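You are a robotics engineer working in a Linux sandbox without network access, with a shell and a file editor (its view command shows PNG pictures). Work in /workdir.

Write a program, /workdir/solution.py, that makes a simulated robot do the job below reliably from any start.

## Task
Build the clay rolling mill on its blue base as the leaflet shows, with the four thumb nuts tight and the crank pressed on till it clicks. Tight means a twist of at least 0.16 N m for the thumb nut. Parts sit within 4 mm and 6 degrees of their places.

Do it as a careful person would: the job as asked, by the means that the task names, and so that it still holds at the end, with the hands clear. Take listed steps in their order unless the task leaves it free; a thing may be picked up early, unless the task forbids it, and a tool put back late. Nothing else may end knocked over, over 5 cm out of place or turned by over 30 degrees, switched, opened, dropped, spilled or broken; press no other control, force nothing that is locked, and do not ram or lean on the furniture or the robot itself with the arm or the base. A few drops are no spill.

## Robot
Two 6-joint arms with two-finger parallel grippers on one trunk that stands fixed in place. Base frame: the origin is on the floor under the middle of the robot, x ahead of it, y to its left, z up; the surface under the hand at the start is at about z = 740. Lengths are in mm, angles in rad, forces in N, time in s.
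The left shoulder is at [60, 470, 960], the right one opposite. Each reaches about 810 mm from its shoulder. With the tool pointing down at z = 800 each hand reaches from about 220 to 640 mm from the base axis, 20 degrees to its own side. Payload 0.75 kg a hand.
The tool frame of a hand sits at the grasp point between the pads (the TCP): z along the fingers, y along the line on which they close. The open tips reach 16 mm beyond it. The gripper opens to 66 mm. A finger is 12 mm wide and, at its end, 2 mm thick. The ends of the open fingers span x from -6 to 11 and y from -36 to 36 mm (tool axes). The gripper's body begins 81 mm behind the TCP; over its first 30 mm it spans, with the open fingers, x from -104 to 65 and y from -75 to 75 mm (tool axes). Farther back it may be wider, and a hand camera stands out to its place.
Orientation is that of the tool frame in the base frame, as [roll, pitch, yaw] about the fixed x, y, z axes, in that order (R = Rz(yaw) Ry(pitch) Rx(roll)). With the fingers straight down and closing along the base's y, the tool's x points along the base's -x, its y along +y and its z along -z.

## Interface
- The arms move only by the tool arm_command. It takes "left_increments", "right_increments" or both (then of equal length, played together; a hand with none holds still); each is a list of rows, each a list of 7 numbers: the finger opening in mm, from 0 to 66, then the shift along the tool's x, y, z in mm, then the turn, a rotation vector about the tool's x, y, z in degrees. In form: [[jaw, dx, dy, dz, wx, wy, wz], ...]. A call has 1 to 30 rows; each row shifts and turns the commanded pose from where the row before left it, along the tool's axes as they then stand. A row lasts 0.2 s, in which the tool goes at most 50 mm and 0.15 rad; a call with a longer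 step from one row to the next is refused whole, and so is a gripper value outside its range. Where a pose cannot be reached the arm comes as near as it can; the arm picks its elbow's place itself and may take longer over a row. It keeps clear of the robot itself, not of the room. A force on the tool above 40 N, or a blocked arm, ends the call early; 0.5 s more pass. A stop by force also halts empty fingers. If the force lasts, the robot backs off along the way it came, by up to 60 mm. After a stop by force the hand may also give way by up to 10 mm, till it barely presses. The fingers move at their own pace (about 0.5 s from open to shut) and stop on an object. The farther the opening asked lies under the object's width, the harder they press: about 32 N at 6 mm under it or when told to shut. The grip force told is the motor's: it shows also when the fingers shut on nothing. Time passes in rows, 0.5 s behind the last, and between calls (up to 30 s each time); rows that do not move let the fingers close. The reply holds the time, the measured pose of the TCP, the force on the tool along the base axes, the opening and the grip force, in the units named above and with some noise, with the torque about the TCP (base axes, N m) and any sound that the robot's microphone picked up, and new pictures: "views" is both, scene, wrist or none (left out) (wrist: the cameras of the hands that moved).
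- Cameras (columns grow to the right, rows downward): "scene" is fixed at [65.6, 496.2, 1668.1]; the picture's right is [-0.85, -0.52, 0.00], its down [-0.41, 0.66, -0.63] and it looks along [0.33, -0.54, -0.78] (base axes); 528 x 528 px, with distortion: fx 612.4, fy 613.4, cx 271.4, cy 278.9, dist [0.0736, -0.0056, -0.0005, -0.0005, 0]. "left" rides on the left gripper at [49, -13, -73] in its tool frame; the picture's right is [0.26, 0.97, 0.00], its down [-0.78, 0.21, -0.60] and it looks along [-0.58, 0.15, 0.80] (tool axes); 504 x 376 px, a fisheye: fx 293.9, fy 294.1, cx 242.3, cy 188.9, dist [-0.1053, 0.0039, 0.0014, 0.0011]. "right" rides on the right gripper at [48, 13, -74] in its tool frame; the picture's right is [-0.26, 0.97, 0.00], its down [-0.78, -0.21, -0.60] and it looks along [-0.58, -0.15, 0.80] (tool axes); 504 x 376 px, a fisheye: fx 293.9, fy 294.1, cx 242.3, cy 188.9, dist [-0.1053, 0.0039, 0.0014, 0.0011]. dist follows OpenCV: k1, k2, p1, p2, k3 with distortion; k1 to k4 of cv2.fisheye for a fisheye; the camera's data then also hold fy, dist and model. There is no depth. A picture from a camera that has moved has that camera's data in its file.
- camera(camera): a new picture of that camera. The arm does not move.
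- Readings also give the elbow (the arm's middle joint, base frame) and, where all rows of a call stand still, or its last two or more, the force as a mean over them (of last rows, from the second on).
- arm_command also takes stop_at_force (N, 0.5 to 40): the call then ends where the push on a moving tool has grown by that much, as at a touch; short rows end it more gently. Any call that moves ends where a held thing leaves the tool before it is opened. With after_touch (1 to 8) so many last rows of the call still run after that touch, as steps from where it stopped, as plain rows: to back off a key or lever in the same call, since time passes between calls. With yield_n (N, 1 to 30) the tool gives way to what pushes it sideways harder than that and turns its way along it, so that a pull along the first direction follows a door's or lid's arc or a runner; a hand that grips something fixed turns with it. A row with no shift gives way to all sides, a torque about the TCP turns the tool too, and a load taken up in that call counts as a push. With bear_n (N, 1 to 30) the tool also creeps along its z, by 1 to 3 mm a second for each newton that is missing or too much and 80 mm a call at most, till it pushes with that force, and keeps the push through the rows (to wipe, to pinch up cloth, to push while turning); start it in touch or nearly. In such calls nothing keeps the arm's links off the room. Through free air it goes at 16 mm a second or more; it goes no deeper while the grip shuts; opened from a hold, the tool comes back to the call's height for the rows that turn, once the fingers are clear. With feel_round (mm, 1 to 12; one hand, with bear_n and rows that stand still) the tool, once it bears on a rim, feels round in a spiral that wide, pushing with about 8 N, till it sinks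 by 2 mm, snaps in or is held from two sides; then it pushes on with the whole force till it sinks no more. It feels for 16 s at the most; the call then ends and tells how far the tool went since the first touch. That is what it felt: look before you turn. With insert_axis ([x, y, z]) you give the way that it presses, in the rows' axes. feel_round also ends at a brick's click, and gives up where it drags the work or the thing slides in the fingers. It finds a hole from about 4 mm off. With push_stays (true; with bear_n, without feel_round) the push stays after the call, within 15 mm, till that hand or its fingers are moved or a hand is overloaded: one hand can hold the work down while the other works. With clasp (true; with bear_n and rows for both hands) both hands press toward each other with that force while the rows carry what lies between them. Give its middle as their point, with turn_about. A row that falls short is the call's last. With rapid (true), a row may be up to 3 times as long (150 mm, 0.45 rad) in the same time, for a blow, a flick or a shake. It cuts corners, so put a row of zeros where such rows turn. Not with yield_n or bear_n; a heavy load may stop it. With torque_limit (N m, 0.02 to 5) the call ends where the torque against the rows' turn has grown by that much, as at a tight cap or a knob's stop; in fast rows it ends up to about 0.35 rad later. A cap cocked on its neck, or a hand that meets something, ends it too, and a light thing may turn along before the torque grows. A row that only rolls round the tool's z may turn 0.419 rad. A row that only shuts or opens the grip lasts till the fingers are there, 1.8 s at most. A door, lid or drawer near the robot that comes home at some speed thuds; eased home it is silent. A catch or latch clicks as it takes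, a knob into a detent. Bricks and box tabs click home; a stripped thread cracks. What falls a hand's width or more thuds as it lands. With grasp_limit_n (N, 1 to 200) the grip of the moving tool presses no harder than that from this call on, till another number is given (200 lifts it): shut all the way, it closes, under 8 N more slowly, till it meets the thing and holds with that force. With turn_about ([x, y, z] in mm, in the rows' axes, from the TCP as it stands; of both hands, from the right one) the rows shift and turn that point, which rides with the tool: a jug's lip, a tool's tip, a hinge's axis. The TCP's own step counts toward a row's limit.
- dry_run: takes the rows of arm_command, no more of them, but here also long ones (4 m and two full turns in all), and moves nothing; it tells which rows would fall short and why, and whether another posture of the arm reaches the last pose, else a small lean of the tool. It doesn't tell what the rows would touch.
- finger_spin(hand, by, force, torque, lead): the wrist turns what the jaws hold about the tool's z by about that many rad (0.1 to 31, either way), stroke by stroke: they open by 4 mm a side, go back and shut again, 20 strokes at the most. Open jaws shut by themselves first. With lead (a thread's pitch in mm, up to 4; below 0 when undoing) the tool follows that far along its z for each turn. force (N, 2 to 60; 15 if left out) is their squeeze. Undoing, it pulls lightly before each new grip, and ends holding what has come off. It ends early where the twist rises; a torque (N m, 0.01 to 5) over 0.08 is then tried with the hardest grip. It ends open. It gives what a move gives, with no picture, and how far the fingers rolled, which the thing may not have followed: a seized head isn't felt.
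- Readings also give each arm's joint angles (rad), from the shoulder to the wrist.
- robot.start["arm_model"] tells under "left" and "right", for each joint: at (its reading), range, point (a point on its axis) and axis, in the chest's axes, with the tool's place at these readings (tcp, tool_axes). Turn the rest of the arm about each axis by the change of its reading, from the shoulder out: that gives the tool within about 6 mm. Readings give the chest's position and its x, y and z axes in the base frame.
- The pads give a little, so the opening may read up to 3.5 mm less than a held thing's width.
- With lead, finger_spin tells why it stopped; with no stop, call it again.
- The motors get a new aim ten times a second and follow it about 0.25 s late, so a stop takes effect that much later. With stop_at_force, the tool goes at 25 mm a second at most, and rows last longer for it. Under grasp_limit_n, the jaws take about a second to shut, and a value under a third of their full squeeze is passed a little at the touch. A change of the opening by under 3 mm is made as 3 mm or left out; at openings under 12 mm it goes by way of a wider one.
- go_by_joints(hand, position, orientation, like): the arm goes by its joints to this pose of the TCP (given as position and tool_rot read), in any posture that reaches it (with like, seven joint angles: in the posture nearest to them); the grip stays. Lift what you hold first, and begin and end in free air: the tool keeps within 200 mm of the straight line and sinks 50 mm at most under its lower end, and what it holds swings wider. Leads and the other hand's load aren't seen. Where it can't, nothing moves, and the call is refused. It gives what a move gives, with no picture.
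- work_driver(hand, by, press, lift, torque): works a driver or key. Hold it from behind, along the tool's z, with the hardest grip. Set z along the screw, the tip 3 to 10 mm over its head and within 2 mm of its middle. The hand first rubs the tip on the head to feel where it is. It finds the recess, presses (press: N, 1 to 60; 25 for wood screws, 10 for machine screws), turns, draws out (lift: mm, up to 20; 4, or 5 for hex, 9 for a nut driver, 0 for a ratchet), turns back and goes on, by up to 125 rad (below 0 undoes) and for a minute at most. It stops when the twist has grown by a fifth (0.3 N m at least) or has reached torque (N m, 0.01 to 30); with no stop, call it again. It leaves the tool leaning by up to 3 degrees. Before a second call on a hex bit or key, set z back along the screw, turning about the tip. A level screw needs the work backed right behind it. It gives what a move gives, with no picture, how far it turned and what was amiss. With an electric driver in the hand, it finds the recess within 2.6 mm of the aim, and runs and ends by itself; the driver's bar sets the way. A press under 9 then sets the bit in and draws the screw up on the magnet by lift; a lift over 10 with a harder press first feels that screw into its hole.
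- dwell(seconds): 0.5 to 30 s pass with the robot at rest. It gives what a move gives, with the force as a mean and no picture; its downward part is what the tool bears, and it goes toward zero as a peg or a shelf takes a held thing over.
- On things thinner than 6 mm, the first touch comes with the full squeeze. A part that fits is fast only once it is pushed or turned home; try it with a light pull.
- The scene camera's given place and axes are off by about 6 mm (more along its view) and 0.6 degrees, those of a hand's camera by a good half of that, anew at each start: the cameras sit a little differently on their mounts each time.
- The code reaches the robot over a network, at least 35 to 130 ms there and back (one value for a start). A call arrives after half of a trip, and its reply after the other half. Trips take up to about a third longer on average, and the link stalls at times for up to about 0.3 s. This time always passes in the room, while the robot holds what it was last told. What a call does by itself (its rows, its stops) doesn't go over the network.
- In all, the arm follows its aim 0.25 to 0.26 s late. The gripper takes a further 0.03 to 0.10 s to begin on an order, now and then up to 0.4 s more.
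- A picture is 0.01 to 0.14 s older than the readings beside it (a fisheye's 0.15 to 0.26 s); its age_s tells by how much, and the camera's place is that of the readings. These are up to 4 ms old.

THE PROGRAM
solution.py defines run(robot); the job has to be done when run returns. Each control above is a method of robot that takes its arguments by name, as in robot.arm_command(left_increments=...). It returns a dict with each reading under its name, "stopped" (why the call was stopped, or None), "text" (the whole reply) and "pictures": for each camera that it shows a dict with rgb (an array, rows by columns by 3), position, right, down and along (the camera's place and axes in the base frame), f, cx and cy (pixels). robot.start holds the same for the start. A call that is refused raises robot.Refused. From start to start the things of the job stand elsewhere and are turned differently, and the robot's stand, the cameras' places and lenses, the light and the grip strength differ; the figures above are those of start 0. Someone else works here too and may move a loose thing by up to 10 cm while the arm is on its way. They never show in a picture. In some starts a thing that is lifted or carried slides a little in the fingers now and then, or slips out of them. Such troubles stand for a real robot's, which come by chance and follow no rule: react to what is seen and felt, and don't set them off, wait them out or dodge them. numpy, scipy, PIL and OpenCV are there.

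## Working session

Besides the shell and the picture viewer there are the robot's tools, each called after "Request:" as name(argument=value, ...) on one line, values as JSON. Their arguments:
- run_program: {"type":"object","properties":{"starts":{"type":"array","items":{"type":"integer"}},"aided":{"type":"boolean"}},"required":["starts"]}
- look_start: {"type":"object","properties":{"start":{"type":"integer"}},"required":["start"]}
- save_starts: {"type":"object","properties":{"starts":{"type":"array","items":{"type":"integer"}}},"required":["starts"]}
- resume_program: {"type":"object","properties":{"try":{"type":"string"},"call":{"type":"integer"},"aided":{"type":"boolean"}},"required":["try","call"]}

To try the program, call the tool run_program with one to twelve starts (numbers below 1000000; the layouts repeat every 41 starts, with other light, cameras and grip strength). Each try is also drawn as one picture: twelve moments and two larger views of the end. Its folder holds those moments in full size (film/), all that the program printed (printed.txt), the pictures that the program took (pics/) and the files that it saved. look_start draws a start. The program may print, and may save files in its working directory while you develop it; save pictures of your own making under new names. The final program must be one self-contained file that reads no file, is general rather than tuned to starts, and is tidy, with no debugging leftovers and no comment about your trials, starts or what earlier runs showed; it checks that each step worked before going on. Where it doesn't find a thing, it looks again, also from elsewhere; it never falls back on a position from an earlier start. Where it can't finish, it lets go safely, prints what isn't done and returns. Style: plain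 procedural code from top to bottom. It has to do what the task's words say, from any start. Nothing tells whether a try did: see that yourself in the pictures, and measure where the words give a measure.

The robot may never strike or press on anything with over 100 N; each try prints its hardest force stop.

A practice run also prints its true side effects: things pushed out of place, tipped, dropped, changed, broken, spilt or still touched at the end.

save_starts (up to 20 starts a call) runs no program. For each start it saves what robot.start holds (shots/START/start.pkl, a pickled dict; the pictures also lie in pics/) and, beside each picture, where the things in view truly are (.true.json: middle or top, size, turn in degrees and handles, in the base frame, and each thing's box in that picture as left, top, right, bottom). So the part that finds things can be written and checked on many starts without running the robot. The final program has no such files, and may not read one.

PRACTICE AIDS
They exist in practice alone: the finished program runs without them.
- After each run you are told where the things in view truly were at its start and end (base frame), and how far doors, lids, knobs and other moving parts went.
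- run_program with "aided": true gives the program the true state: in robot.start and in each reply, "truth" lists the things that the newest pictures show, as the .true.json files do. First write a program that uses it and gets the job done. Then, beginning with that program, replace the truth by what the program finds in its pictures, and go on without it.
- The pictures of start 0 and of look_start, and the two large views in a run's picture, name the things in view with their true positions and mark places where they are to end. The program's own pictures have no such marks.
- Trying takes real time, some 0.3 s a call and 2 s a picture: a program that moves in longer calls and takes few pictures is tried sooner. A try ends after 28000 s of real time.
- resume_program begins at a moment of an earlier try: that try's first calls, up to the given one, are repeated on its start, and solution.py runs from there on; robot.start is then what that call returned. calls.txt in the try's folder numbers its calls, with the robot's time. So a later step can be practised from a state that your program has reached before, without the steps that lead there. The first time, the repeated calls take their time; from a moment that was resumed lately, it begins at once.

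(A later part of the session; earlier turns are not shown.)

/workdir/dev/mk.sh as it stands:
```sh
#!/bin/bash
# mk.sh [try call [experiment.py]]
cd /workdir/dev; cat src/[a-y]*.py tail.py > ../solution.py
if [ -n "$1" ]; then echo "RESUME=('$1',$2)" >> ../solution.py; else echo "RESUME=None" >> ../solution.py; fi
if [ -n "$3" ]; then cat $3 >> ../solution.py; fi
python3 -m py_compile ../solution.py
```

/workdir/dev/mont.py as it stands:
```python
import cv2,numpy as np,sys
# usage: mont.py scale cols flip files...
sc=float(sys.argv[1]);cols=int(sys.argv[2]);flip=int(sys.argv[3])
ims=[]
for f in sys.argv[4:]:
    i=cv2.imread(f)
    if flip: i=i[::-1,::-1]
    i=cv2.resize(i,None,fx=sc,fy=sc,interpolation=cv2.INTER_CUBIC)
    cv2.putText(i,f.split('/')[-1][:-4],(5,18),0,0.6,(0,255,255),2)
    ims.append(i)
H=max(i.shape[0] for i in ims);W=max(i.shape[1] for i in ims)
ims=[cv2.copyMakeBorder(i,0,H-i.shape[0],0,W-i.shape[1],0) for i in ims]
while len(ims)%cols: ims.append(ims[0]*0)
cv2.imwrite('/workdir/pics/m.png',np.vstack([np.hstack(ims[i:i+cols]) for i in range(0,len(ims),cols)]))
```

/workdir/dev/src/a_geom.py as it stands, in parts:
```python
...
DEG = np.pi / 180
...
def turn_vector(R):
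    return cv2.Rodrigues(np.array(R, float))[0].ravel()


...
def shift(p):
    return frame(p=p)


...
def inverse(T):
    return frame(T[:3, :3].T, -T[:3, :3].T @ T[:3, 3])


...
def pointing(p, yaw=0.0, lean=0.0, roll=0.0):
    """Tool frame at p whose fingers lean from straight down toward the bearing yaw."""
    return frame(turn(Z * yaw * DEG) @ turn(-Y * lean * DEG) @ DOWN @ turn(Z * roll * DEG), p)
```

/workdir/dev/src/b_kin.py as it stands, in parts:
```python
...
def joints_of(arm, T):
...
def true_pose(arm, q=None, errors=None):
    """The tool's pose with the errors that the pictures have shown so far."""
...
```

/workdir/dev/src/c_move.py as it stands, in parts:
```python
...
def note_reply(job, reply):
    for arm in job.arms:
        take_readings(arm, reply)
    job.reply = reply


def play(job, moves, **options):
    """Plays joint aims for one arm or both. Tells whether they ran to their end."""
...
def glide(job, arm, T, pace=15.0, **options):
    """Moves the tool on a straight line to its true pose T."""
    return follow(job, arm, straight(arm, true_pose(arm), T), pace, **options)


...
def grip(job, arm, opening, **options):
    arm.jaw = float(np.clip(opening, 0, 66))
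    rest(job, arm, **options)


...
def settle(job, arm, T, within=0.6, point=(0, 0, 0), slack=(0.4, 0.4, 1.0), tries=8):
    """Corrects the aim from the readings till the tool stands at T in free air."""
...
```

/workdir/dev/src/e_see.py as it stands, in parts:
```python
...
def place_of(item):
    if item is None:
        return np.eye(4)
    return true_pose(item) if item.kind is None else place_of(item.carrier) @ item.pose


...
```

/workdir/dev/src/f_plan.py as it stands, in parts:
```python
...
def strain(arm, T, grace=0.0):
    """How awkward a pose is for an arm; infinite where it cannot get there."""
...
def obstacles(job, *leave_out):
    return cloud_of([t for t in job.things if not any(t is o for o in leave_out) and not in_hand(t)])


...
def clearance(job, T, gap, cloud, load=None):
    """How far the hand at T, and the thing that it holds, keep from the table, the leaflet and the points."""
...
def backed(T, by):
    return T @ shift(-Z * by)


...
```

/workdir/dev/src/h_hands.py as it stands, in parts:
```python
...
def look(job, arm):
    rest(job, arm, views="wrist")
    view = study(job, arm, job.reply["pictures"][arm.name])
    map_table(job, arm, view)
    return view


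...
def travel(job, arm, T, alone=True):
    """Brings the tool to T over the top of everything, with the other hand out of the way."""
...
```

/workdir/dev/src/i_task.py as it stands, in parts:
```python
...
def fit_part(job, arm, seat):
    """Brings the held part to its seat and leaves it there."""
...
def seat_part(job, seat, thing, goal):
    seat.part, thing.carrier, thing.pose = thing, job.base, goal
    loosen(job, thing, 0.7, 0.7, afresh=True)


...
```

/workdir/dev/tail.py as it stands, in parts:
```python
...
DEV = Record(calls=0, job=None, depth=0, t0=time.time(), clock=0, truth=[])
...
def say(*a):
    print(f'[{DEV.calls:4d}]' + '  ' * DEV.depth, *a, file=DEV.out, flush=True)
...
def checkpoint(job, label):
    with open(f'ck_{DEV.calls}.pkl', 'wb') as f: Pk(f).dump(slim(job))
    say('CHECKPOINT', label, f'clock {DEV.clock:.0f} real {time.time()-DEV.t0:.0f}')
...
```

View /workdir/pics/m.png

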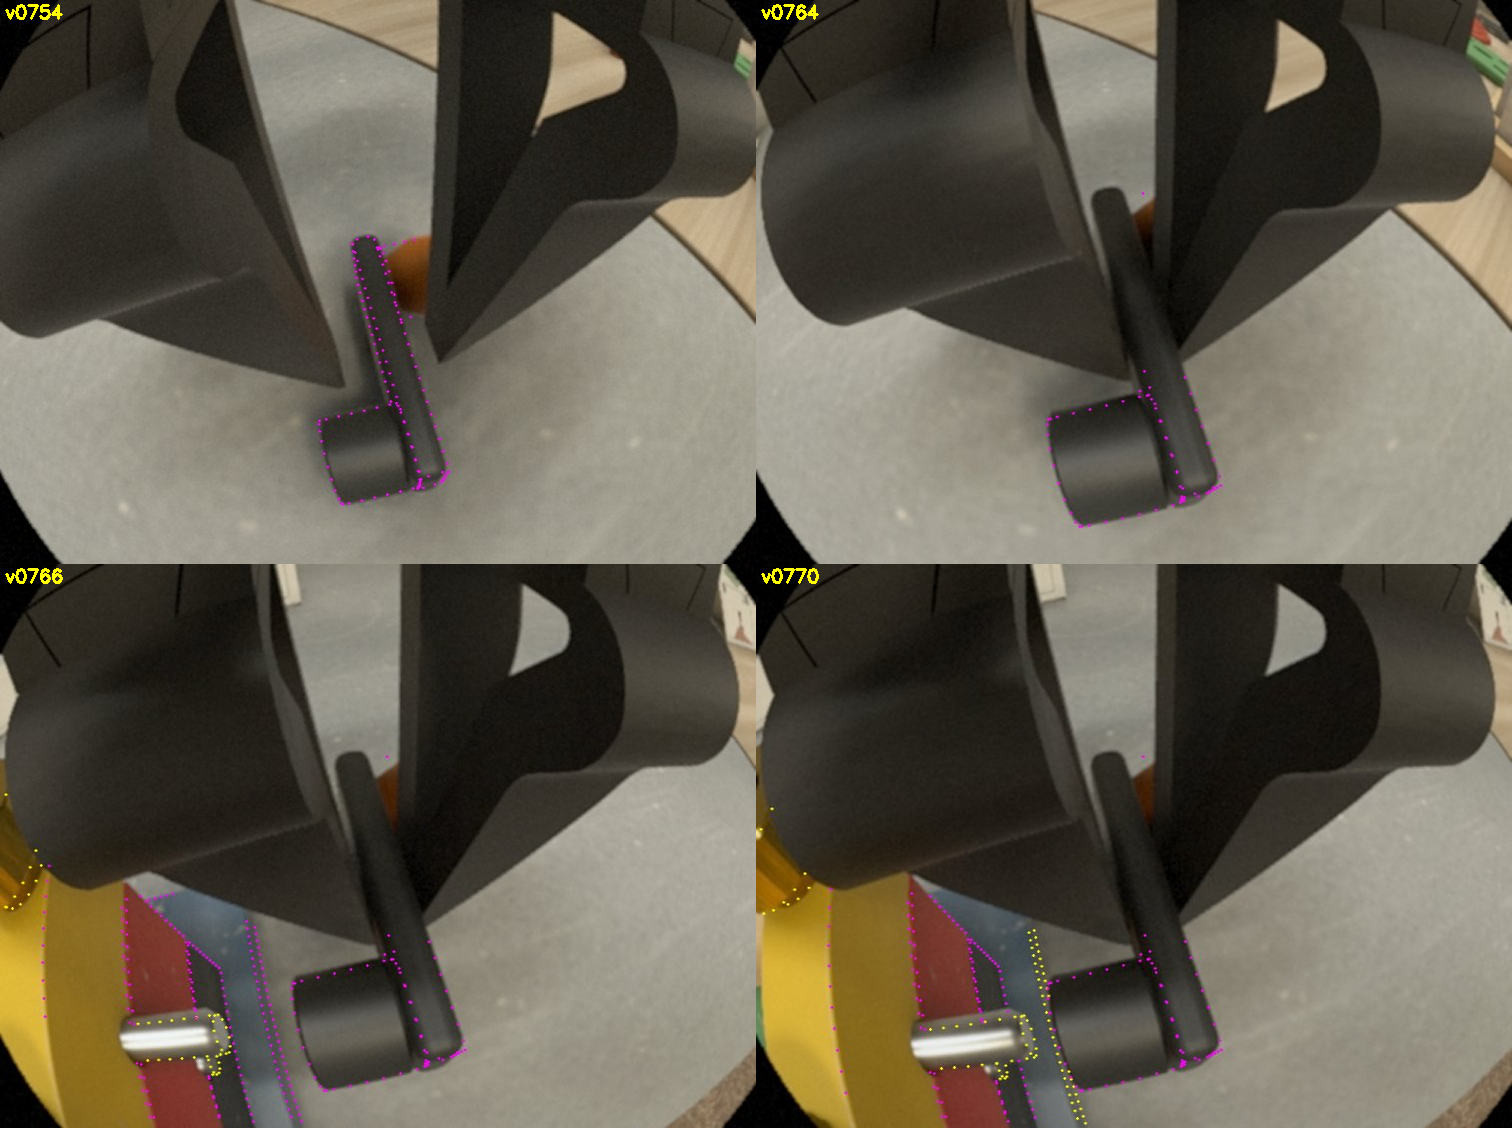

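View /workdir/runs/020_start3/film.png

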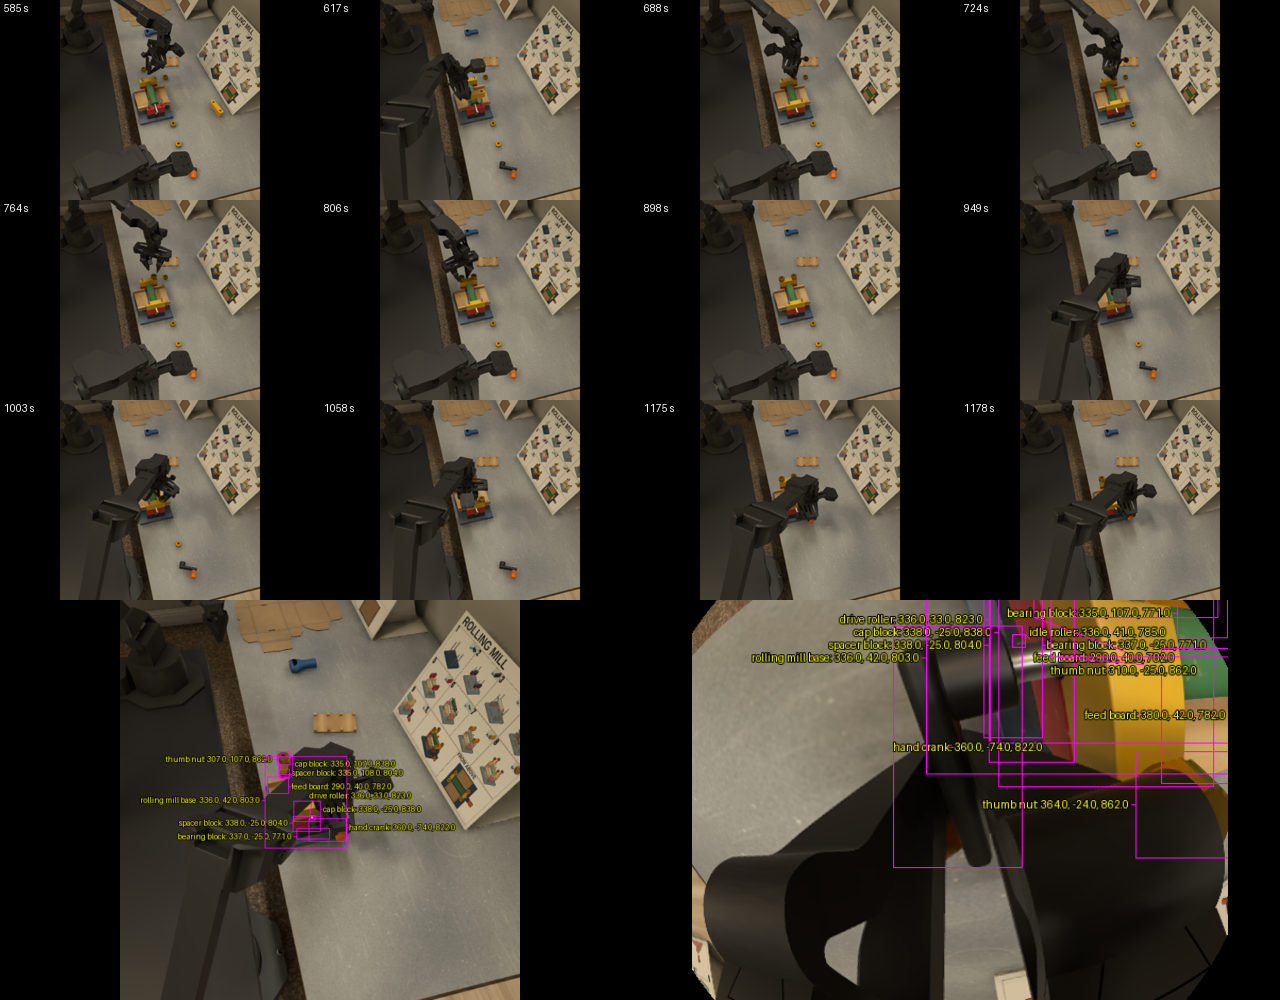

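```bash
cd /workdir
cat > dev/x3.py <<'E'
def experiment(job):
    arm=job.arms[1];seat=job.seats[14];job.robot=DEV.robot
    crank=arm.held
    try: fit_part(job,arm,seat)
    except Trouble: pass
    def st(l):
        tr={t['name']:(t['centre'],t['yaw']) for t in DEV.truth}
        say(l,'tool',true_pose(arm)[:3,3],'cmd-read',arm.command[:3,3]-arm.read[:3,3],'F',job.reply['right_contact_force'],'crank',tr.get('hand crank'),'drv',tr.get('drive roller'),'base',tr.get('rolling mill base'),{k:v for k,v in job.reply.items() if not k.startswith(('left','right','chest','pict','truth','text','clock','stopped'))})
    st('on')
    T=true_pose(arm)@crank.pose
    grip(job,arm,13);st('open');arm.held=None
    seat_part(job,seat,crank,inverse(place_of(job.base))@T)
    look(job,arm);st('open')
    glide(job,arm,backed(true_pose(arm),40),10);look(job,arm);st('up')
    checkpoint(job,'released')
    def tool(out,lean=60,rl=0): return place_of(job.base)@pointing((0,-114-out,83),90,lean,rl)@shift((-3.5,0,-17))
    opts=[(strain(arm,tool(0,l,r)),clearance(job,tool(5,l,r),0,obstacles(job)),l,r) for l in (50,60,70) for r in (0,90,180,270)]
    say([tuple(np.round(o,1)) for o in opts])
    _,_,l,r=min((o for o in opts if o[1]>3),key=lambda o:o[0]+abs(o[2]-60)/10)
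    arm.jaw=0.0
    travel(job,arm,tool(30,l,r));look(job,arm)
    glide(job,arm,tool(5,l,r));settle(job,arm,tool(5,l,r),0.8);look(job,arm);st('ready')
    checkpoint(job,'ready')
    for k in range(1,14):
        glide(job,arm,tool(5-4*k,l,r),2);st(f'push {5-4*k}')
        if 'lick' in job.reply['text']: say(job.reply['text'][-300:]);break
        if job.reply['stopped']: break
    glide(job,arm,tool(10,l,r),5);look(job,arm);st('back')
E
dev/mk.sh 020_start3 764 x3.py
```

```text
(no output)
```

Request:
resume_program(try="020_start3", call=764, aided=true)

```text
start 3: the program ran to its end; ended at 1208 s after 37 calls; force stops 1, the hardest at 40 N; side effects: none; picture: runs/021_start3/film.png
truly, at the start (base frame, mm): bearing block middle [343.0, 196.0, 755.0], turned 79.0 degrees; bearing block middle [502.0, -350.0, 755.0], turned -118.0 degrees; spacer block middle [343.0, 381.0, 758.0], turned 32.0 degrees; spacer block middle [315.0, -320.0, 758.0], turned -13.0 degrees; cap block middle [595.0, 278.0, 755.0], turned -174.0 degrees; cap block middle [613.0, -50.0, 755.0], turned -168.0 degrees; idle roller middle [447.0, 323.0, 762.0], turned 168.0 degrees; drive roller middle [513.0, 298.0, 762.0], turned 167.0 degrees; feed board middle [508.0, -138.0, 775.0], turned -62.0 degrees; feed board middle [543.0, -276.0, 775.0], turned 0.0 degrees; thumb nut middle [310.0, -31.0, 749.0], turned -45.0 degrees; thumb nut middle [342.0, 281.0, 749.0], turned -83.0 degrees; thumb nut middle [396.0, -181.0, 749.0], turned 81.0 degrees; thumb nut middle [400.0, -82.0, 749.0], turned 127.0 degrees; hand crank middle [399.0, -293.0, 751.0], turned -24.0 degrees; rolling mill base middle [470.0, 50.0, 803.0], turned -90.0 degrees
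truly, at the end (base frame, mm): bearing block middle [335.0, 108.0, 771.0], turned 91.0 degrees; bearing block middle [338.0, -24.0, 771.0], turned 91.0 degrees; spacer block middle [335.0, 109.0, 804.0], turned 91.0 degrees; spacer block middle [338.0, -24.0, 804.0], turned -88.0 degrees; cap block middle [335.0, 108.0, 838.0], turned 91.0 degrees; cap block middle [338.0, -24.0, 838.0], turned 92.0 degrees; idle roller middle [337.0, 41.0, 785.0], turned -179.0 degrees; drive roller middle [337.0, 33.0, 822.0], turned -179.0 degrees; feed board middle [381.0, 43.0, 782.0], turned -88.0 degrees; feed board middle [291.0, 40.0, 782.0], turned 92.0 degrees; thumb nut middle [307.0, 107.0, 862.0], turned -52.0 degrees; thumb nut middle [361.0, 109.0, 862.0], turned -74.0 degrees; thumb nut middle [311.0, -24.0, 862.0], turned 83.0 degrees; thumb nut middle [365.0, -23.0, 862.0], turned 45.0 degrees; hand crank middle [309.0, -98.0, 751.0], turned 103.0 degrees; rolling mill base middle [336.0, 42.0, 803.0], turned -88.0 degrees
```

```bash
cd /workdir && cat runs/021_start3/out.txt | cut -c1-330; ls runs/021_start3/v*
```

```text
[ 764] CHECKPOINT fit_part clock 0 real 344
[ 764] fit_part right seat:crank[  0. -90.  83.]
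[ 766]   look r gap6.8 bas65:0.8/1.0/s0.7 spa101:0.9/1.0/s2.5 cap68:1.0/0.9/s2.2 bea107:1.0/0.9/s1.6 cra102:0.9/0.7/s0.8 HELD  [27.1 20.1 10.2]
[ 769]   settle True [ 0.4 -0.1  0.4] [-0.3 -0.3  0.1] F [1.7 3.3 3.1]
[ 770]   look r gap6.8 spa101:0.9/1.0/s2.8 cap68:1.0/0.9/s1.7 bea107:1.0/0.9/s1.2 cra102:0.9/0.7/s1.0 HELD  [27.1 20.1 10.2]
[ 778]   settle True [ 0.5 -0.1  1. ] [-0.   0.1 -0.1] F [-3.5 -4.   3.3]
[ 780]   feed [366.6 -68.4 831.2] miss [-0.2 -4.4  0.2] [-0.3  0.4 -0.2] F [ -9.5 -14.9   1.1]
[ 780] on tool [366.8 -64.1 831. ] cmd-read [ 0.8  0.5 -2.7] F [-9.5, -14.9, 1.1] crank ([360.0, -71.0, 822.0], 1.0) drv ([336.0, 33.0, 823.0], -178.0) base ([336.0, 42.0, 803.0], -89.0) {}
[ 781] grip r 13 gap 12.9 force 0.2
[ 781] open tool [364.3 -60.  831.6] cmd-read [ 3.3 -3.5 -3.2] F [-9.9, -11.0, 0.1] crank ([308.0, -98.0, 751.0], 103.0) drv ([336.0, 33.0, 822.0], -179.0) base ([336.0, 42.0, 803.0], -89.0) {}
[ 782] look r gap12.9 spa101:0.9/0.9/s1.4 cap68:0.9/1.0/s1.0 bea107:0.9/0.9/s0.9
[ 782] open tool [364.4 -60.2 831.8] cmd-read [ 3.3 -3.7 -3.3] F [-8.4, -12.2, 0.5] crank ([309.0, -98.0, 751.0], 103.0) drv ([336.0, 33.0, 822.0], -179.0) base ([336.0, 42.0, 803.0], -89.0) {}
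[ 784] look r gap12.9 fee72:0.9/1.0/s1.0 spa101:0.8/1.0/s1.7 cap68:0.9/1.0/s1.4 thu94:1.0/0.9/s1.3
[ 784] up tool [366.1 -58.1 875.1] cmd-read [ 4.7 -1.6 12.7] F [-1.0, -1.1, -7.3] crank ([309.0, -98.0, 751.0], 103.0) drv ([336.0, 33.0, 822.0], -179.0) base ([336.0, 42.0, 803.0], -89.0) {}
[ 784] CHECKPOINT released clock 1184 real 359
[ 784] [(np.float64(0.6), np.float64(6.9), np.float64(50.0), np.float64(0.0)), (np.float64(0.2), np.float64(9.2), np.float64(50.0), np.float64(90.0)), (np.float64(0.2), np.float64(6.3), np.float64(50.0), np.float64(180.0)), (np.float64(0.6), np.float64(9.2), np.float64(50.0), np.float64(270.0)), (np.float64(0.6), np.float64(8.0)
[ 786] look r gap0.0 bas65:0.9/0.8/s1.4 fee72:0.8/0.9/s1.1 spa101:1.0/0.9/s2.3 cap68:1.0/1.0/s3.1 bea107:1.0/1.0/s1.7
[ 791] settle True [0.5 0.4 0.6] [-0.5 -0.   0.4] F [ 0.9  0.3 -9.1]
[ 792] look r gap0.0 fee72:0.8/1.0/s1.4 fee103:1.0/1.0/s1.4 spa101:1.0/1.0/s2.5 cap68:1.0/0.9/s2.2 bea107:1.0/1.0/s1.4 thu95:1.0/0.8/s2.0
[ 792] ready tool [339.6 -93.9 828.3] cmd-read [ 5.7 -2.5  8.1] F [0.7, 0.2, -9.1] crank ([309.0, -98.0, 751.0], 103.0) drv ([336.0, 33.0, 822.0], -179.0) base ([336.0, 42.0, 803.0], -89.0) {}
[ 792] CHECKPOINT ready clock 1195 real 365
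[ 793] push 1 tool [337.3 -84.5 830.9] cmd-read [ 2.5 -4.3 -5.9] F [-7.8, -7.8, 5.1] crank ([309.0, -98.0, 751.0], 103.0) drv ([336.0, 33.0, 822.0], -179.0) base ([336.0, 42.0, 803.0], -89.0) {}
[ 794] push -3 tool [337.3 -80.2 831.6] cmd-read [ 4.4 -6.  -6.6] F [-8.1, -6.3, 5.2] crank ([309.0, -98.0, 751.0], 103.0) drv ([336.0, 33.0, 822.0], -179.0) base ([336.0, 42.0, 803.0], -89.0) {}
[ 795] push -7 tool [338.2 -77.  830.7] cmd-read [ 3.5 -5.1 -5.8] F [-6.7, -6.6, 5.7] crank ([309.0, -98.0, 751.0], 103.0) drv ([336.0, 33.0, 822.0], -179.0) base ([336.0, 42.0, 803.0], -89.0) {}
[ 796] push -11 tool [338.2 -73.9 831. ] cmd-read [ 3.5 -4.3 -6.1] F [-7.7, -8.2, 6.0] crank ([309.0, -98.0, 751.0], 103.0) drv ([336.0, 33.0, 822.0], -179.0) base ([336.0, 42.0, 803.0], -89.0) {}
[ 797] push -15 tool [338.4 -72.5 831. ] cmd-read [ 1.  -0.3 -6.1] F [-10.6, -19.4, 8.9] crank ([309.0, -98.0, 751.0], 103.0) drv ([336.0, 33.0, 822.0], -179.0) base ([336.0, 42.0, 803.0], -89.0) {}
[ 798] push -19 tool [339.1 -72.3 830.7] cmd-read [ 0.3  3.4 -5.9] F [-16.3, -29.5, 15.6] crank ([309.0, -98.0, 751.0], 103.0) drv ([336.0, 33.0, 822.0], -179.0) base ([336.0, 42.0, 803.0], -89.0) {}
[ 799] !! arm_command stopped: stopped in row 6 (right hand): the force on the tool passed its limit at 40 N (the reading | stops so far: 1, the hardest at 40 N
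[ 799] push -23 tool [338.9 -72.5 830.9] cmd-read [0. 0. 0.] F [0.2, -1.5, -0.1] crank ([309.0, -98.0, 751.0], 103.0) drv ([337.0, 33.0, 822.0], -179.0) base ([336.0, 42.0, 803.0], -88.0) {'stops so far': '1, the hardest at 40 N'}
[ 801] look r gap0.0 fee72:0.8/1.0/s1.5 fee103:1.0/0.9/s0.9 spa101:1.0/1.0/s2.7 cap68:1.0/0.9/s2.3 bea107:0.9/1.0/s1.9 thu95:1.0/0.9/s1.6
[ 801] back tool [339.8 -98.2 831.7] cmd-read [ 0.5 -0.6  8.2] F [7.4, 7.0, -10.9] crank ([309.0, -98.0, 751.0], 103.0) drv ([337.0, 33.0, 822.0], -179.0) base ([336.0, 42.0, 803.0], -88.0) {'stops so far': '1, the hardest at 40 N'}
[ 801] END clock 1208 real 372
runs/021_start3/v0766.jpg
runs/021_start3/v0770.jpg
runs/021_start3/v0782.jpg
runs/021_start3/v0784.jpg
runs/021_start3/v0786.jpg
runs/021_start3/v0792.jpg
runs/021_start3/v0801.jpg
```

```bash
cd /workdir
grep -h -A12 '"hand crank"' shots/3/*/000_scene.true.json shots/3/000_scene.true.json 2>/dev/null | tr -d ' \n' | cut -c1-400; echo
cat > dev/x4.py <<'E'
def experiment(job):
    arm=job.arms[1];seat=job.seats[14];job.robot=DEV.robot
    crank=arm.held
    try: fit_part(job,arm,seat)
    except Trouble: pass
    def st(l):
        tr={t['name']:(t['centre'],t['yaw']) for t in DEV.truth}
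        say(l,'tool',true_pose(arm)[:3,3],'cmd-read',arm.command[:3,3]-arm.read[:3,3],'F',job.reply['right_contact_force'],'gap',arm.gap,'crank',tr.get('hand crank'),'drv',tr.get('drive roller'),'base',tr.get('rolling mill base'),{k:v for k,v in job.reply.items() if not k.startswith(('left','right','chest','pict','truth','text','clock','stopped'))})
    st('on')
    for k in range(1,14):
        play(job,[(arm,[joints_of(arm,shift(Y*d)@arm.command) for d in (1,2,3)])],views='wrist');st(f'push {3*k}')
        cv2.imwrite(f'n{k:02d}.png',job.reply['pictures']['right']['rgb'][::-1,::-1,::-1])
        if 'lick' in job.reply['text']: say(job.reply['text'][-300:]);break
        if job.reply['stopped']: break
E
dev/mk.sh 020_start3 764 x4.py
```

```text
{"time_s":0.0,"things":[{"name":"bearingblock","centre":[343.0,196.0,755.0],"size":[20.0,78.0,30.0],"yaw":79.0,"tilt":0,"foot_top_z":[740.0,770.0],"box":[228,202,251,221]},{"name":"bearingblock","centre":[502.0,-350.0,755.0],"size":[20.0,78.0,30.0],"yaw":-118.0,"tilt":0,"foot_top_z":[740.0,770.0],"box":[390,452,453,488]},{"name":"spacerblock","centre":[343.0,381.0,758.0],"size":[20.0,78.0,37.0],"y
```

Request:
resume_program(try="020_start3", call=764, aided=true)

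```text
start 3: the program ran to its end; ended at 1180 s after 14 calls; force stops 1, the hardest at 40 N; side effects: sr crank is still touched; sr nut3 is still touched; picture: runs/022_start3/film.png
truly, at the start (base frame, mm): bearing block middle [343.0, 196.0, 755.0], turned 79.0 degrees; bearing block middle [502.0, -350.0, 755.0], turned -118.0 degrees; spacer block middle [343.0, 381.0, 758.0], turned 32.0 degrees; spacer block middle [315.0, -320.0, 758.0], turned -13.0 degrees; cap block middle [595.0, 278.0, 755.0], turned -174.0 degrees; cap block middle [613.0, -50.0, 755.0], turned -168.0 degrees; idle roller middle [447.0, 323.0, 762.0], turned 168.0 degrees; drive roller middle [513.0, 298.0, 762.0], turned 167.0 degrees; feed board middle [508.0, -138.0, 775.0], turned -62.0 degrees; feed board middle [543.0, -276.0, 775.0], turned 0.0 degrees; thumb nut middle [310.0, -31.0, 749.0], turned -45.0 degrees; thumb nut middle [342.0, 281.0, 749.0], turned -83.0 degrees; thumb nut middle [396.0, -181.0, 749.0], turned 81.0 degrees; thumb nut middle [400.0, -82.0, 749.0], turned 127.0 degrees; hand crank middle [399.0, -293.0, 751.0], turned -24.0 degrees; rolling mill base middle [470.0, 50.0, 803.0], turned -90.0 degrees
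truly, at the end (base frame, mm): bearing block middle [335.0, 107.0, 771.0], turned 91.0 degrees; bearing block middle [337.0, -25.0, 771.0], turned 91.0 degrees; spacer block middle [335.0, 108.0, 804.0], turned 91.0 degrees; spacer block middle [338.0, -25.0, 804.0], turned -89.0 degrees; cap block middle [335.0, 107.0, 838.0], turned 91.0 degrees; cap block middle [338.0, -25.0, 838.0], turned 92.0 degrees; idle roller middle [336.0, 41.0, 785.0], turned -179.0 degrees; drive roller middle [337.0, 33.0, 822.0], turned -179.0 degrees; feed board middle [380.0, 42.0, 782.0], turned -89.0 degrees; feed board middle [290.0, 40.0, 782.0], turned 91.0 degrees; thumb nut middle [307.0, 107.0, 862.0], turned -52.0 degrees; thumb nut middle [310.0, -25.0, 862.0], turned 83.0 degrees; thumb nut middle [364.0, -24.0, 862.0], turned 45.0 degrees; hand crank middle [361.0, -67.0, 822.0], turned 2.0 degrees; rolling mill base middle [336.0, 42.0, 803.0], turned -89.0 degrees; roller rest middle [480.0, 316.0, 746.0], turned -103.0 degrees
```

```bash
cd /workdir && cat runs/022_start3/out.txt | cut -c1-330; ls runs/022_start3/n*
```

```text
[ 764] CHECKPOINT fit_part clock 0 real 1
[ 764] fit_part right seat:crank[  0. -90.  83.]
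[ 766]   look r gap6.8 bas65:0.8/1.0/s0.8 spa101:0.9/1.0/s2.7 cap68:1.0/1.0/s2.1 bea107:0.9/1.0/s1.6 cra102:0.9/0.7/s0.7 HELD  [27.1 20.2 10.3]
[ 769]   settle True [0.6 0.3 1.2] [-0.1 -0.4  0.2] F [-3.5 -4.2  1.7]
[ 770]   look r gap6.8 spa101:0.9/1.0/s2.5 cap68:1.0/0.9/s1.5 bea107:0.9/0.9/s1.5 cra102:0.9/0.7/s0.8 HELD  [27.  20.1 10.2]
[ 771]   settle True [-0.2 -0.3  0.2] [-0.1 -0.3  0.4] F [-6.1 -5.4  1.4]
[ 772]   feed [366.6 -68.4 831.2] miss [-0.   0.1  1.1] [ 0.2 -0.1  0.1] F [ -9.5 -15.9  -0.1]
[ 772] on tool [366.6 -68.5 830.1] cmd-read [-0.5  0.5 -2.3] F [-9.5, -15.9, -0.1] gap 6.8 crank ([360.0, -76.0, 821.0], 1.0) drv ([336.0, 33.0, 823.0], -179.0) base ([336.0, 42.0, 803.0], -89.0) {}
[ 773] push 3 tool [366.7 -63.6 831.4] cmd-read [-0.6 -1.4 -3.5] F [-10.2, -16.0, -1.2] gap 6.8 crank ([360.0, -71.0, 822.0], 1.0) drv ([336.0, 33.0, 823.0], -177.0) base ([336.0, 42.0, 803.0], -89.0) {}
[ 774] push 6 tool [366.6 -61.3 831.2] cmd-read [-0.4 -0.7 -3.3] F [-10.4, -17.8, -1.2] gap 6.8 crank ([360.0, -69.0, 822.0], 1.0) drv ([336.0, 33.0, 823.0], -177.0) base ([336.0, 42.0, 803.0], -89.0) {}
[ 775] push 9 tool [366.7 -60.2 830. ] cmd-read [-0.6  1.2 -2.2] F [-11.4, -20.3, 0.3] gap 6.8 crank ([360.0, -68.0, 821.0], 1.0) drv ([336.0, 33.0, 822.0], -179.0) base ([336.0, 42.0, 803.0], -89.0) {}
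[ 776] push 12 tool [367.5 -59.5 830.3] cmd-read [-1.4  3.5 -2.4] F [-12.2, -24.4, 0.1] gap 6.8 crank ([361.0, -67.0, 821.0], 1.0) drv ([336.0, 33.0, 822.0], -179.0) base ([336.0, 42.0, 803.0], -89.0) {}
[ 777] push 15 tool [367.7 -59.4 830.4] cmd-read [-1.6  6.4 -2.5] F [-19.0, -33.8, 3.2] gap 6.8 crank ([361.0, -67.0, 821.0], 1.0) drv ([337.0, 33.0, 822.0], -179.0) base ([336.0, 42.0, 803.0], -89.0) {}
[ 778] !! arm_command stopped: stopped in row 3 (right hand): the force on the tool passed its limit at 40 N (the reading | stops so far: 1, the hardest at 40 N
[ 778] push 18 tool [367.8 -59.6 830.5] cmd-read [0. 0. 0.] F [5.3, 7.7, 4.2] gap 6.8 crank ([361.0, -67.0, 822.0], 2.0) drv ([337.0, 33.0, 822.0], -179.0) base ([336.0, 42.0, 803.0], -89.0) {'stops so far': '1, the hardest at 40 N'}
[ 778] END clock 1180 real 20
runs/022_start3/n01.png
runs/022_start3/n02.png
runs/022_start3/n03.png
runs/022_start3/n04.png
runs/022_start3/n05.png
runs/022_start3/n06.png
```

```bash
cd /workdir && python3 dev/mont.py 1.5 2 0 runs/022_start3/n01.png runs/022_start3/n05.png; python3 - <<'E'
import json,glob
f=glob.glob('shots/3/**/*scene.true.json',recursive=True)[0]
d=json.load(open(f));print([k for k in d]);
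for t in d['things']:
    if t['name'] in('hand crank','drive roller','idle roller','thumb nut'): print(t)
E
```

```text
['time_s', 'things']
{'name': 'idle roller', 'centre': [447.0, 323.0, 762.0], 'size': [32.0, 32.0, 156.0], 'yaw': 168.0, 'tilt': 90, 'foot_top_z': [745.0, 779.0], 'box': [259, 150, 276, 185]}
{'name': 'drive roller', 'centre': [513.0, 298.0, 762.0], 'size': [32.0, 32.0, 176.0], 'yaw': 167.0, 'tilt': 90, 'foot_top_z': [745.0, 779.0], 'box': [294, 152, 311, 191]}
{'name': 'thumb nut', 'centre': [310.0, -31.0, 749.0], 'size': [26.0, 26.0, 18.0], 'yaw': -45.0, 'tilt': 0, 'foot_top_z': [740.0, 758.0], 'box': [230, 305, 246, 321]}
{'name': 'thumb nut', 'centre': [342.0, 281.0, 749.0], 'size': [26.0, 26.0, 18.0], 'yaw': -83.0, 'tilt': 0, 'foot_top_z': [740.0, 758.0], 'box': [217, 177, 222, 190]}
{'name': 'thumb nut', 'centre': [396.0, -181.0, 749.0], 'size': [26.0, 26.0, 18.0], 'yaw': 81.0, 'tilt': 0, 'foot_top_z': [740.0, 758.0], 'box': [304, 371, 321, 389]}
{'name': 'thumb nut', 'centre': [400.0, -82.0, 749.0], 'size': [26.0, 26.0, 18.0], 'yaw': 127.0, 'tilt': 0, 'foot_top_z': [740.0, 758.0], 'box': [291, 318, 307, 335]}
{'name': 'hand crank', 'centre': [399.0, -293.0, 751.0], 'size': [67.0, 22.0, 54.0], 'yaw': -24.0, 'tilt': 90, 'foot_top_z': [740.0, 762.0], 'box': [314, 425, 362, 472]}
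```

View /workdir/pics/m.png

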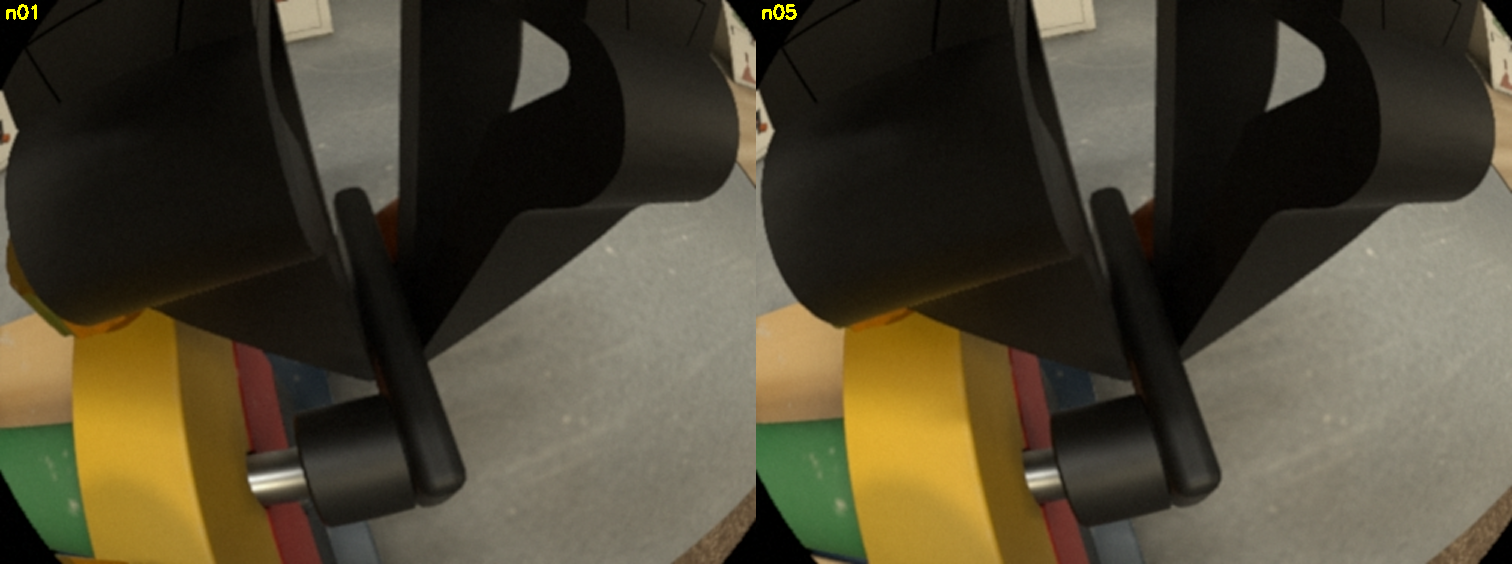

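```bash
cd /workdir
sed -e 's/    crank=arm.held//' -e 's/try: fit_part(job,arm,seat)/try: fill_seat(job,seat)/' -e 's/for d in (1,2,3)/for d in (1,2)/' -e 's/3\*k/2*k/' dev/x4.py > dev/x5.py; dev/mk.sh 017_start3 434 x5.py
```

```text
(no output)
```

Request:
resume_program(try="017_start3", call=434, aided=true)

```text
start 3: the program ran to its end; ended at 683 s after 41 calls; force stops 1, the hardest at 40 N; side effects: sr crank is still touched; picture: runs/023_start3/film.png
truly, at the start (base frame, mm): bearing block middle [343.0, 196.0, 755.0], turned 79.0 degrees; bearing block middle [502.0, -350.0, 755.0], turned -118.0 degrees; spacer block middle [343.0, 381.0, 758.0], turned 32.0 degrees; spacer block middle [315.0, -320.0, 758.0], turned -13.0 degrees; cap block middle [595.0, 278.0, 755.0], turned -174.0 degrees; cap block middle [613.0, -50.0, 755.0], turned -168.0 degrees; idle roller middle [447.0, 323.0, 762.0], turned 168.0 degrees; drive roller middle [513.0, 298.0, 762.0], turned 167.0 degrees; feed board middle [508.0, -138.0, 775.0], turned -62.0 degrees; feed board middle [543.0, -276.0, 775.0], turned 0.0 degrees; thumb nut middle [310.0, -31.0, 749.0], turned -45.0 degrees; thumb nut middle [342.0, 281.0, 749.0], turned -83.0 degrees; thumb nut middle [396.0, -181.0, 749.0], turned 81.0 degrees; thumb nut middle [400.0, -82.0, 749.0], turned 127.0 degrees; hand crank middle [399.0, -293.0, 751.0], turned -24.0 degrees; rolling mill base middle [470.0, 50.0, 803.0], turned -90.0 degrees
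truly, at the end (base frame, mm): bearing block middle [335.0, 107.0, 771.0], turned 91.0 degrees; bearing block middle [337.0, -25.0, 771.0], turned 91.0 degrees; spacer block middle [335.0, 108.0, 804.0], turned 91.0 degrees; spacer block middle [338.0, -25.0, 804.0], turned -88.0 degrees; cap block middle [335.0, 108.0, 838.0], turned 91.0 degrees; cap block middle [338.0, -25.0, 838.0], turned 92.0 degrees; idle roller middle [337.0, 41.0, 785.0], turned -179.0 degrees; drive roller middle [337.0, 34.0, 822.0], turned -178.0 degrees; feed board middle [380.0, 42.0, 782.0], turned -89.0 degrees; feed board middle [290.0, 40.0, 782.0], turned 91.0 degrees; thumb nut middle [438.0, 198.0, 749.0], turned -5.0 degrees; thumb nut middle [342.0, 281.0, 749.0], turned -83.0 degrees; thumb nut middle [396.0, -181.0, 749.0], turned 81.0 degrees; thumb nut middle [400.0, -82.0, 749.0], turned 127.0 degrees; hand crank middle [363.0, -66.0, 823.0], turned 2.0 degrees; rolling mill base middle [336.0, 42.0, 803.0], turned -89.0 degrees
```

```bash
cd /workdir && grep -v "look\|settle" runs/023_start3/out.txt | cut -c1-330; ls runs/023_start3/n*
```

```text
[ 434] CHECKPOINT fill_seat clock 0 real 1
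[ 434] fill_seat seat:crank[  0. -90.  83.]
[ 434]   take crank#102@[ 390. -261.  751.] way(right c0.7 lean0 at[ 26. -21.   9.] jaw20)
[ 445]     grip r 0 gap 6.8 force 29.5
[ 447]   take -> True
[ 447]   CHECKPOINT fit_part clock 654 real 9
[ 447]   fit_part right seat:crank[  0. -90.  83.]
[ 462]     feed [364.4 -68.  834. ] miss [0.8 0.5 1. ] [ 0.1 -0.3 -0.1] F [ -9.1 -15.3   1.4]
[ 462] on tool [363.6 -68.5 832.9] cmd-read [ 0.4  1.  -2.3] F [-9.1, -15.3, 1.4] gap 6.8 crank ([359.0, -76.0, 824.0], 1.0) drv ([336.0, 33.0, 822.0], -179.0) base ([336.0, 42.0, 803.0], -89.0) {}
[ 463] push 2 tool [363.5 -66.2 833. ] cmd-read [ 0.5  0.7 -2.4] F [-9.7, -14.8, 1.2] gap 6.8 crank ([359.0, -74.0, 824.0], 1.0) drv ([336.0, 33.0, 822.0], -179.0) base ([336.0, 42.0, 803.0], -89.0) {}
[ 464] push 4 tool [363.3 -64.7 832.7] cmd-read [ 0.7  1.2 -2.1] F [-9.5, -16.4, 1.0] gap 6.8 crank ([359.0, -73.0, 824.0], 1.0) drv ([336.0, 33.0, 822.0], -180.0) base ([336.0, 42.0, 803.0], -89.0) {}
[ 465] push 6 tool [363.6 -62.  832.5] cmd-read [ 0.4  0.5 -1.9] F [-9.4, -15.2, 1.4] gap 6.8 crank ([359.0, -70.0, 823.0], 1.0) drv ([336.0, 33.0, 822.0], -180.0) base ([336.0, 42.0, 803.0], -89.0) {}
[ 466] push 8 tool [363.4 -60.5 833. ] cmd-read [ 0.6  1.  -2.4] F [-10.4, -15.7, 0.7] gap 6.8 crank ([359.0, -68.0, 824.0], 1.0) drv ([336.0, 33.0, 822.0], -180.0) base ([336.0, 42.0, 803.0], -89.0) {}
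[ 467] push 10 tool [363.7 -59.5 832.8] cmd-read [ 0.3  2.  -2.2] F [-9.6, -17.2, 0.5] gap 6.8 crank ([360.0, -67.0, 824.0], 1.0) drv ([336.0, 33.0, 822.0], -179.0) base ([336.0, 42.0, 803.0], -89.0) {}
[ 468] push 12 tool [364.5 -58.  832.5] cmd-read [-0.5  2.5 -1.9] F [-10.4, -18.6, 0.9] gap 6.8 crank ([360.0, -66.0, 823.0], 1.0) drv ([336.0, 34.0, 822.0], -179.0) base ([336.0, 42.0, 803.0], -89.0) {}
[ 469] push 14 tool [365.  -58.  832.4] cmd-read [-1.   4.5 -1.8] F [-11.0, -20.7, 0.9] gap 6.8 crank ([361.0, -66.0, 823.0], 1.0) drv ([336.0, 34.0, 822.0], -179.0) base ([336.0, 42.0, 803.0], -89.0) {}
[ 470] push 16 tool [366.  -57.5 832.2] cmd-read [-2.   6.  -1.6] F [-12.1, -23.3, 1.8] gap 6.8 crank ([362.0, -66.0, 823.0], 2.0) drv ([337.0, 34.0, 822.0], -178.0) base ([336.0, 42.0, 803.0], -89.0) {}
[ 471] push 18 tool [366.5 -57.3 832.1] cmd-read [-2.5  7.8 -1.5] F [-12.0, -25.1, 3.2] gap 6.8 crank ([362.0, -66.0, 823.0], 2.0) drv ([337.0, 34.0, 822.0], -178.0) base ([336.0, 42.0, 803.0], -89.0) {}
[ 472] push 20 tool [366.6 -57.  832. ] cmd-read [-2.7  9.5 -1.4] F [-13.9, -28.1, 4.6] gap 6.8 crank ([363.0, -66.0, 823.0], 2.0) drv ([337.0, 34.0, 822.0], -178.0) base ([336.0, 42.0, 803.0], -89.0) {}
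[ 473] push 22 tool [366.9 -56.7 831.8] cmd-read [-3.  11.2 -1.2] F [-15.5, -32.1, 5.7] gap 7.1 crank ([363.0, -65.0, 823.0], 2.0) drv ([337.0, 34.0, 822.0], -178.0) base ([336.0, 42.0, 803.0], -89.0) {}
[ 474] push 24 tool [367.  -56.5 831.8] cmd-read [-3.1 13.  -1.2] F [-17.6, -34.3, 5.5] gap 7.1 crank ([363.0, -65.0, 823.0], 2.0) drv ([337.0, 34.0, 822.0], -178.0) base ([336.0, 42.0, 803.0], -89.0) {}
[ 475] !! arm_command stopped: stopped in row 2 (right hand): the force on the tool passed its limit at 40 N (the reading | stops so far: 1, the hardest at 40 N
[ 475] push 26 tool [366.9 -56.9 831.7] cmd-read [0. 0. 0.] F [3.8, 5.7, 3.8] gap 7.1 crank ([363.0, -66.0, 823.0], 2.0) drv ([337.0, 34.0, 822.0], -178.0) base ([336.0, 42.0, 803.0], -89.0) {'stops so far': '1, the hardest at 40 N'}
[ 475] END clock 683 real 48
runs/023_start3/n01.png
runs/023_start3/n02.png
runs/023_start3/n03.png
runs/023_start3/n04.png
runs/023_start3/n05.png
runs/023_start3/n06.png
runs/023_start3/n07.png
runs/023_start3/n08.png
runs/023_start3/n09.png
runs/023_start3/n10.png
runs/023_start3/n11.png
runs/023_start3/n12.png
runs/023_start3/n13.png
```

```bash
cd /workdir
cat > dev/x6.py <<'E'
def experiment(job):
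    arm=job.arms[1];seat=job.seats[14];job.robot=DEV.robot
    try: fit_part(job,arm,seat)
    except Trouble: pass
    def st(l):
        tr={t['name']:(t['centre'],t['yaw'],t['tilt']) for t in DEV.truth}
        say(l,'tool',true_pose(arm)[:3,3],turn_vector(true_pose(arm)[:3,:3]@R0.T)/DEG,'F',job.reply['right_contact_force'],'gap',arm.gap,'crank',tr.get('hand crank'),'drv',tr.get('drive roller'),'base',tr.get('rolling mill base'),{k:v for k,v in job.reply.items() if not k.startswith(('left','right','chest','pict','truth','text','clock','stopped'))})
    R0=true_pose(arm)[:3,:3]
    st('on')
    play(job,[(arm,[joints_of(arm,shift(Y*d)@arm.command) for d in (2,4,6,8)])]);st('near')
    axis=[float(v) for v in true_pose(arm)[:3,:3].T@place_of(job.base)[:3,1]]
    for f in (8,14,20,25,30):
        note_reply(job,job.robot.arm_command(right_increments=[[0,0,0,0,0,0,0]]*12,bear_n=f,insert_axis=axis,views='wrist'));st(f'bear {f}')
        say([l for l in job.reply['text'].split('\n') if not l.startswith(('clock','left_','right_','chest'))])
        cv2.imwrite(f'n{f:02d}.png',job.reply['pictures']['right']['rgb'][::-1,::-1,::-1])
        if 'lick' in job.reply['text']: break
E
dev/mk.sh 023_start3 447 x6.py
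```

```text
(no output)
```

Request:
resume_program(try="023_start3", call=447, aided=true)

```text
start 3: the program ran to its end; ended at 677 s after 15 calls; force stops 4, the hardest at 40 N; side effects: sr crank is still touched; sr top1 is still touched; picture: runs/024_start3/film.png
truly, at the start (base frame, mm): bearing block middle [343.0, 196.0, 755.0], turned 79.0 degrees; bearing block middle [502.0, -350.0, 755.0], turned -118.0 degrees; spacer block middle [343.0, 381.0, 758.0], turned 32.0 degrees; spacer block middle [315.0, -320.0, 758.0], turned -13.0 degrees; cap block middle [595.0, 278.0, 755.0], turned -174.0 degrees; cap block middle [613.0, -50.0, 755.0], turned -168.0 degrees; idle roller middle [447.0, 323.0, 762.0], turned 168.0 degrees; drive roller middle [513.0, 298.0, 762.0], turned 167.0 degrees; feed board middle [508.0, -138.0, 775.0], turned -62.0 degrees; feed board middle [543.0, -276.0, 775.0], turned 0.0 degrees; thumb nut middle [310.0, -31.0, 749.0], turned -45.0 degrees; thumb nut middle [342.0, 281.0, 749.0], turned -83.0 degrees; thumb nut middle [396.0, -181.0, 749.0], turned 81.0 degrees; thumb nut middle [400.0, -82.0, 749.0], turned 127.0 degrees; hand crank middle [399.0, -293.0, 751.0], turned -24.0 degrees; rolling mill base middle [470.0, 50.0, 803.0], turned -90.0 degrees
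truly, at the end (base frame, mm): bearing block middle [337.0, 115.0, 771.0], turned 97.0 degrees; bearing block middle [353.0, -16.0, 771.0], turned 97.0 degrees; spacer block middle [337.0, 115.0, 805.0], turned 97.0 degrees; spacer block middle [353.0, -16.0, 805.0], turned -82.0 degrees; cap block middle [337.0, 116.0, 838.0], turned 97.0 degrees; cap block middle [352.0, -15.0, 839.0], turned 97.0 degrees; idle roller middle [345.0, 48.0, 785.0], turned -173.0 degrees; drive roller middle [346.0, 41.0, 824.0], turned -169.0 degrees; feed board middle [389.0, 55.0, 782.0], turned -83.0 degrees; feed board middle [299.0, 44.0, 782.0], turned 97.0 degrees; thumb nut middle [342.0, 281.0, 749.0], turned -83.0 degrees; thumb nut middle [396.0, -181.0, 749.0], turned 81.0 degrees; thumb nut middle [400.0, -82.0, 749.0], turned 127.0 degrees; hand crank middle [380.0, -55.0, 826.0], turned 7.0 degrees; rolling mill base middle [344.0, 50.0, 803.0], turned -83.0 degrees; roller rest middle [480.0, 316.0, 746.0], turned -103.0 degrees
```

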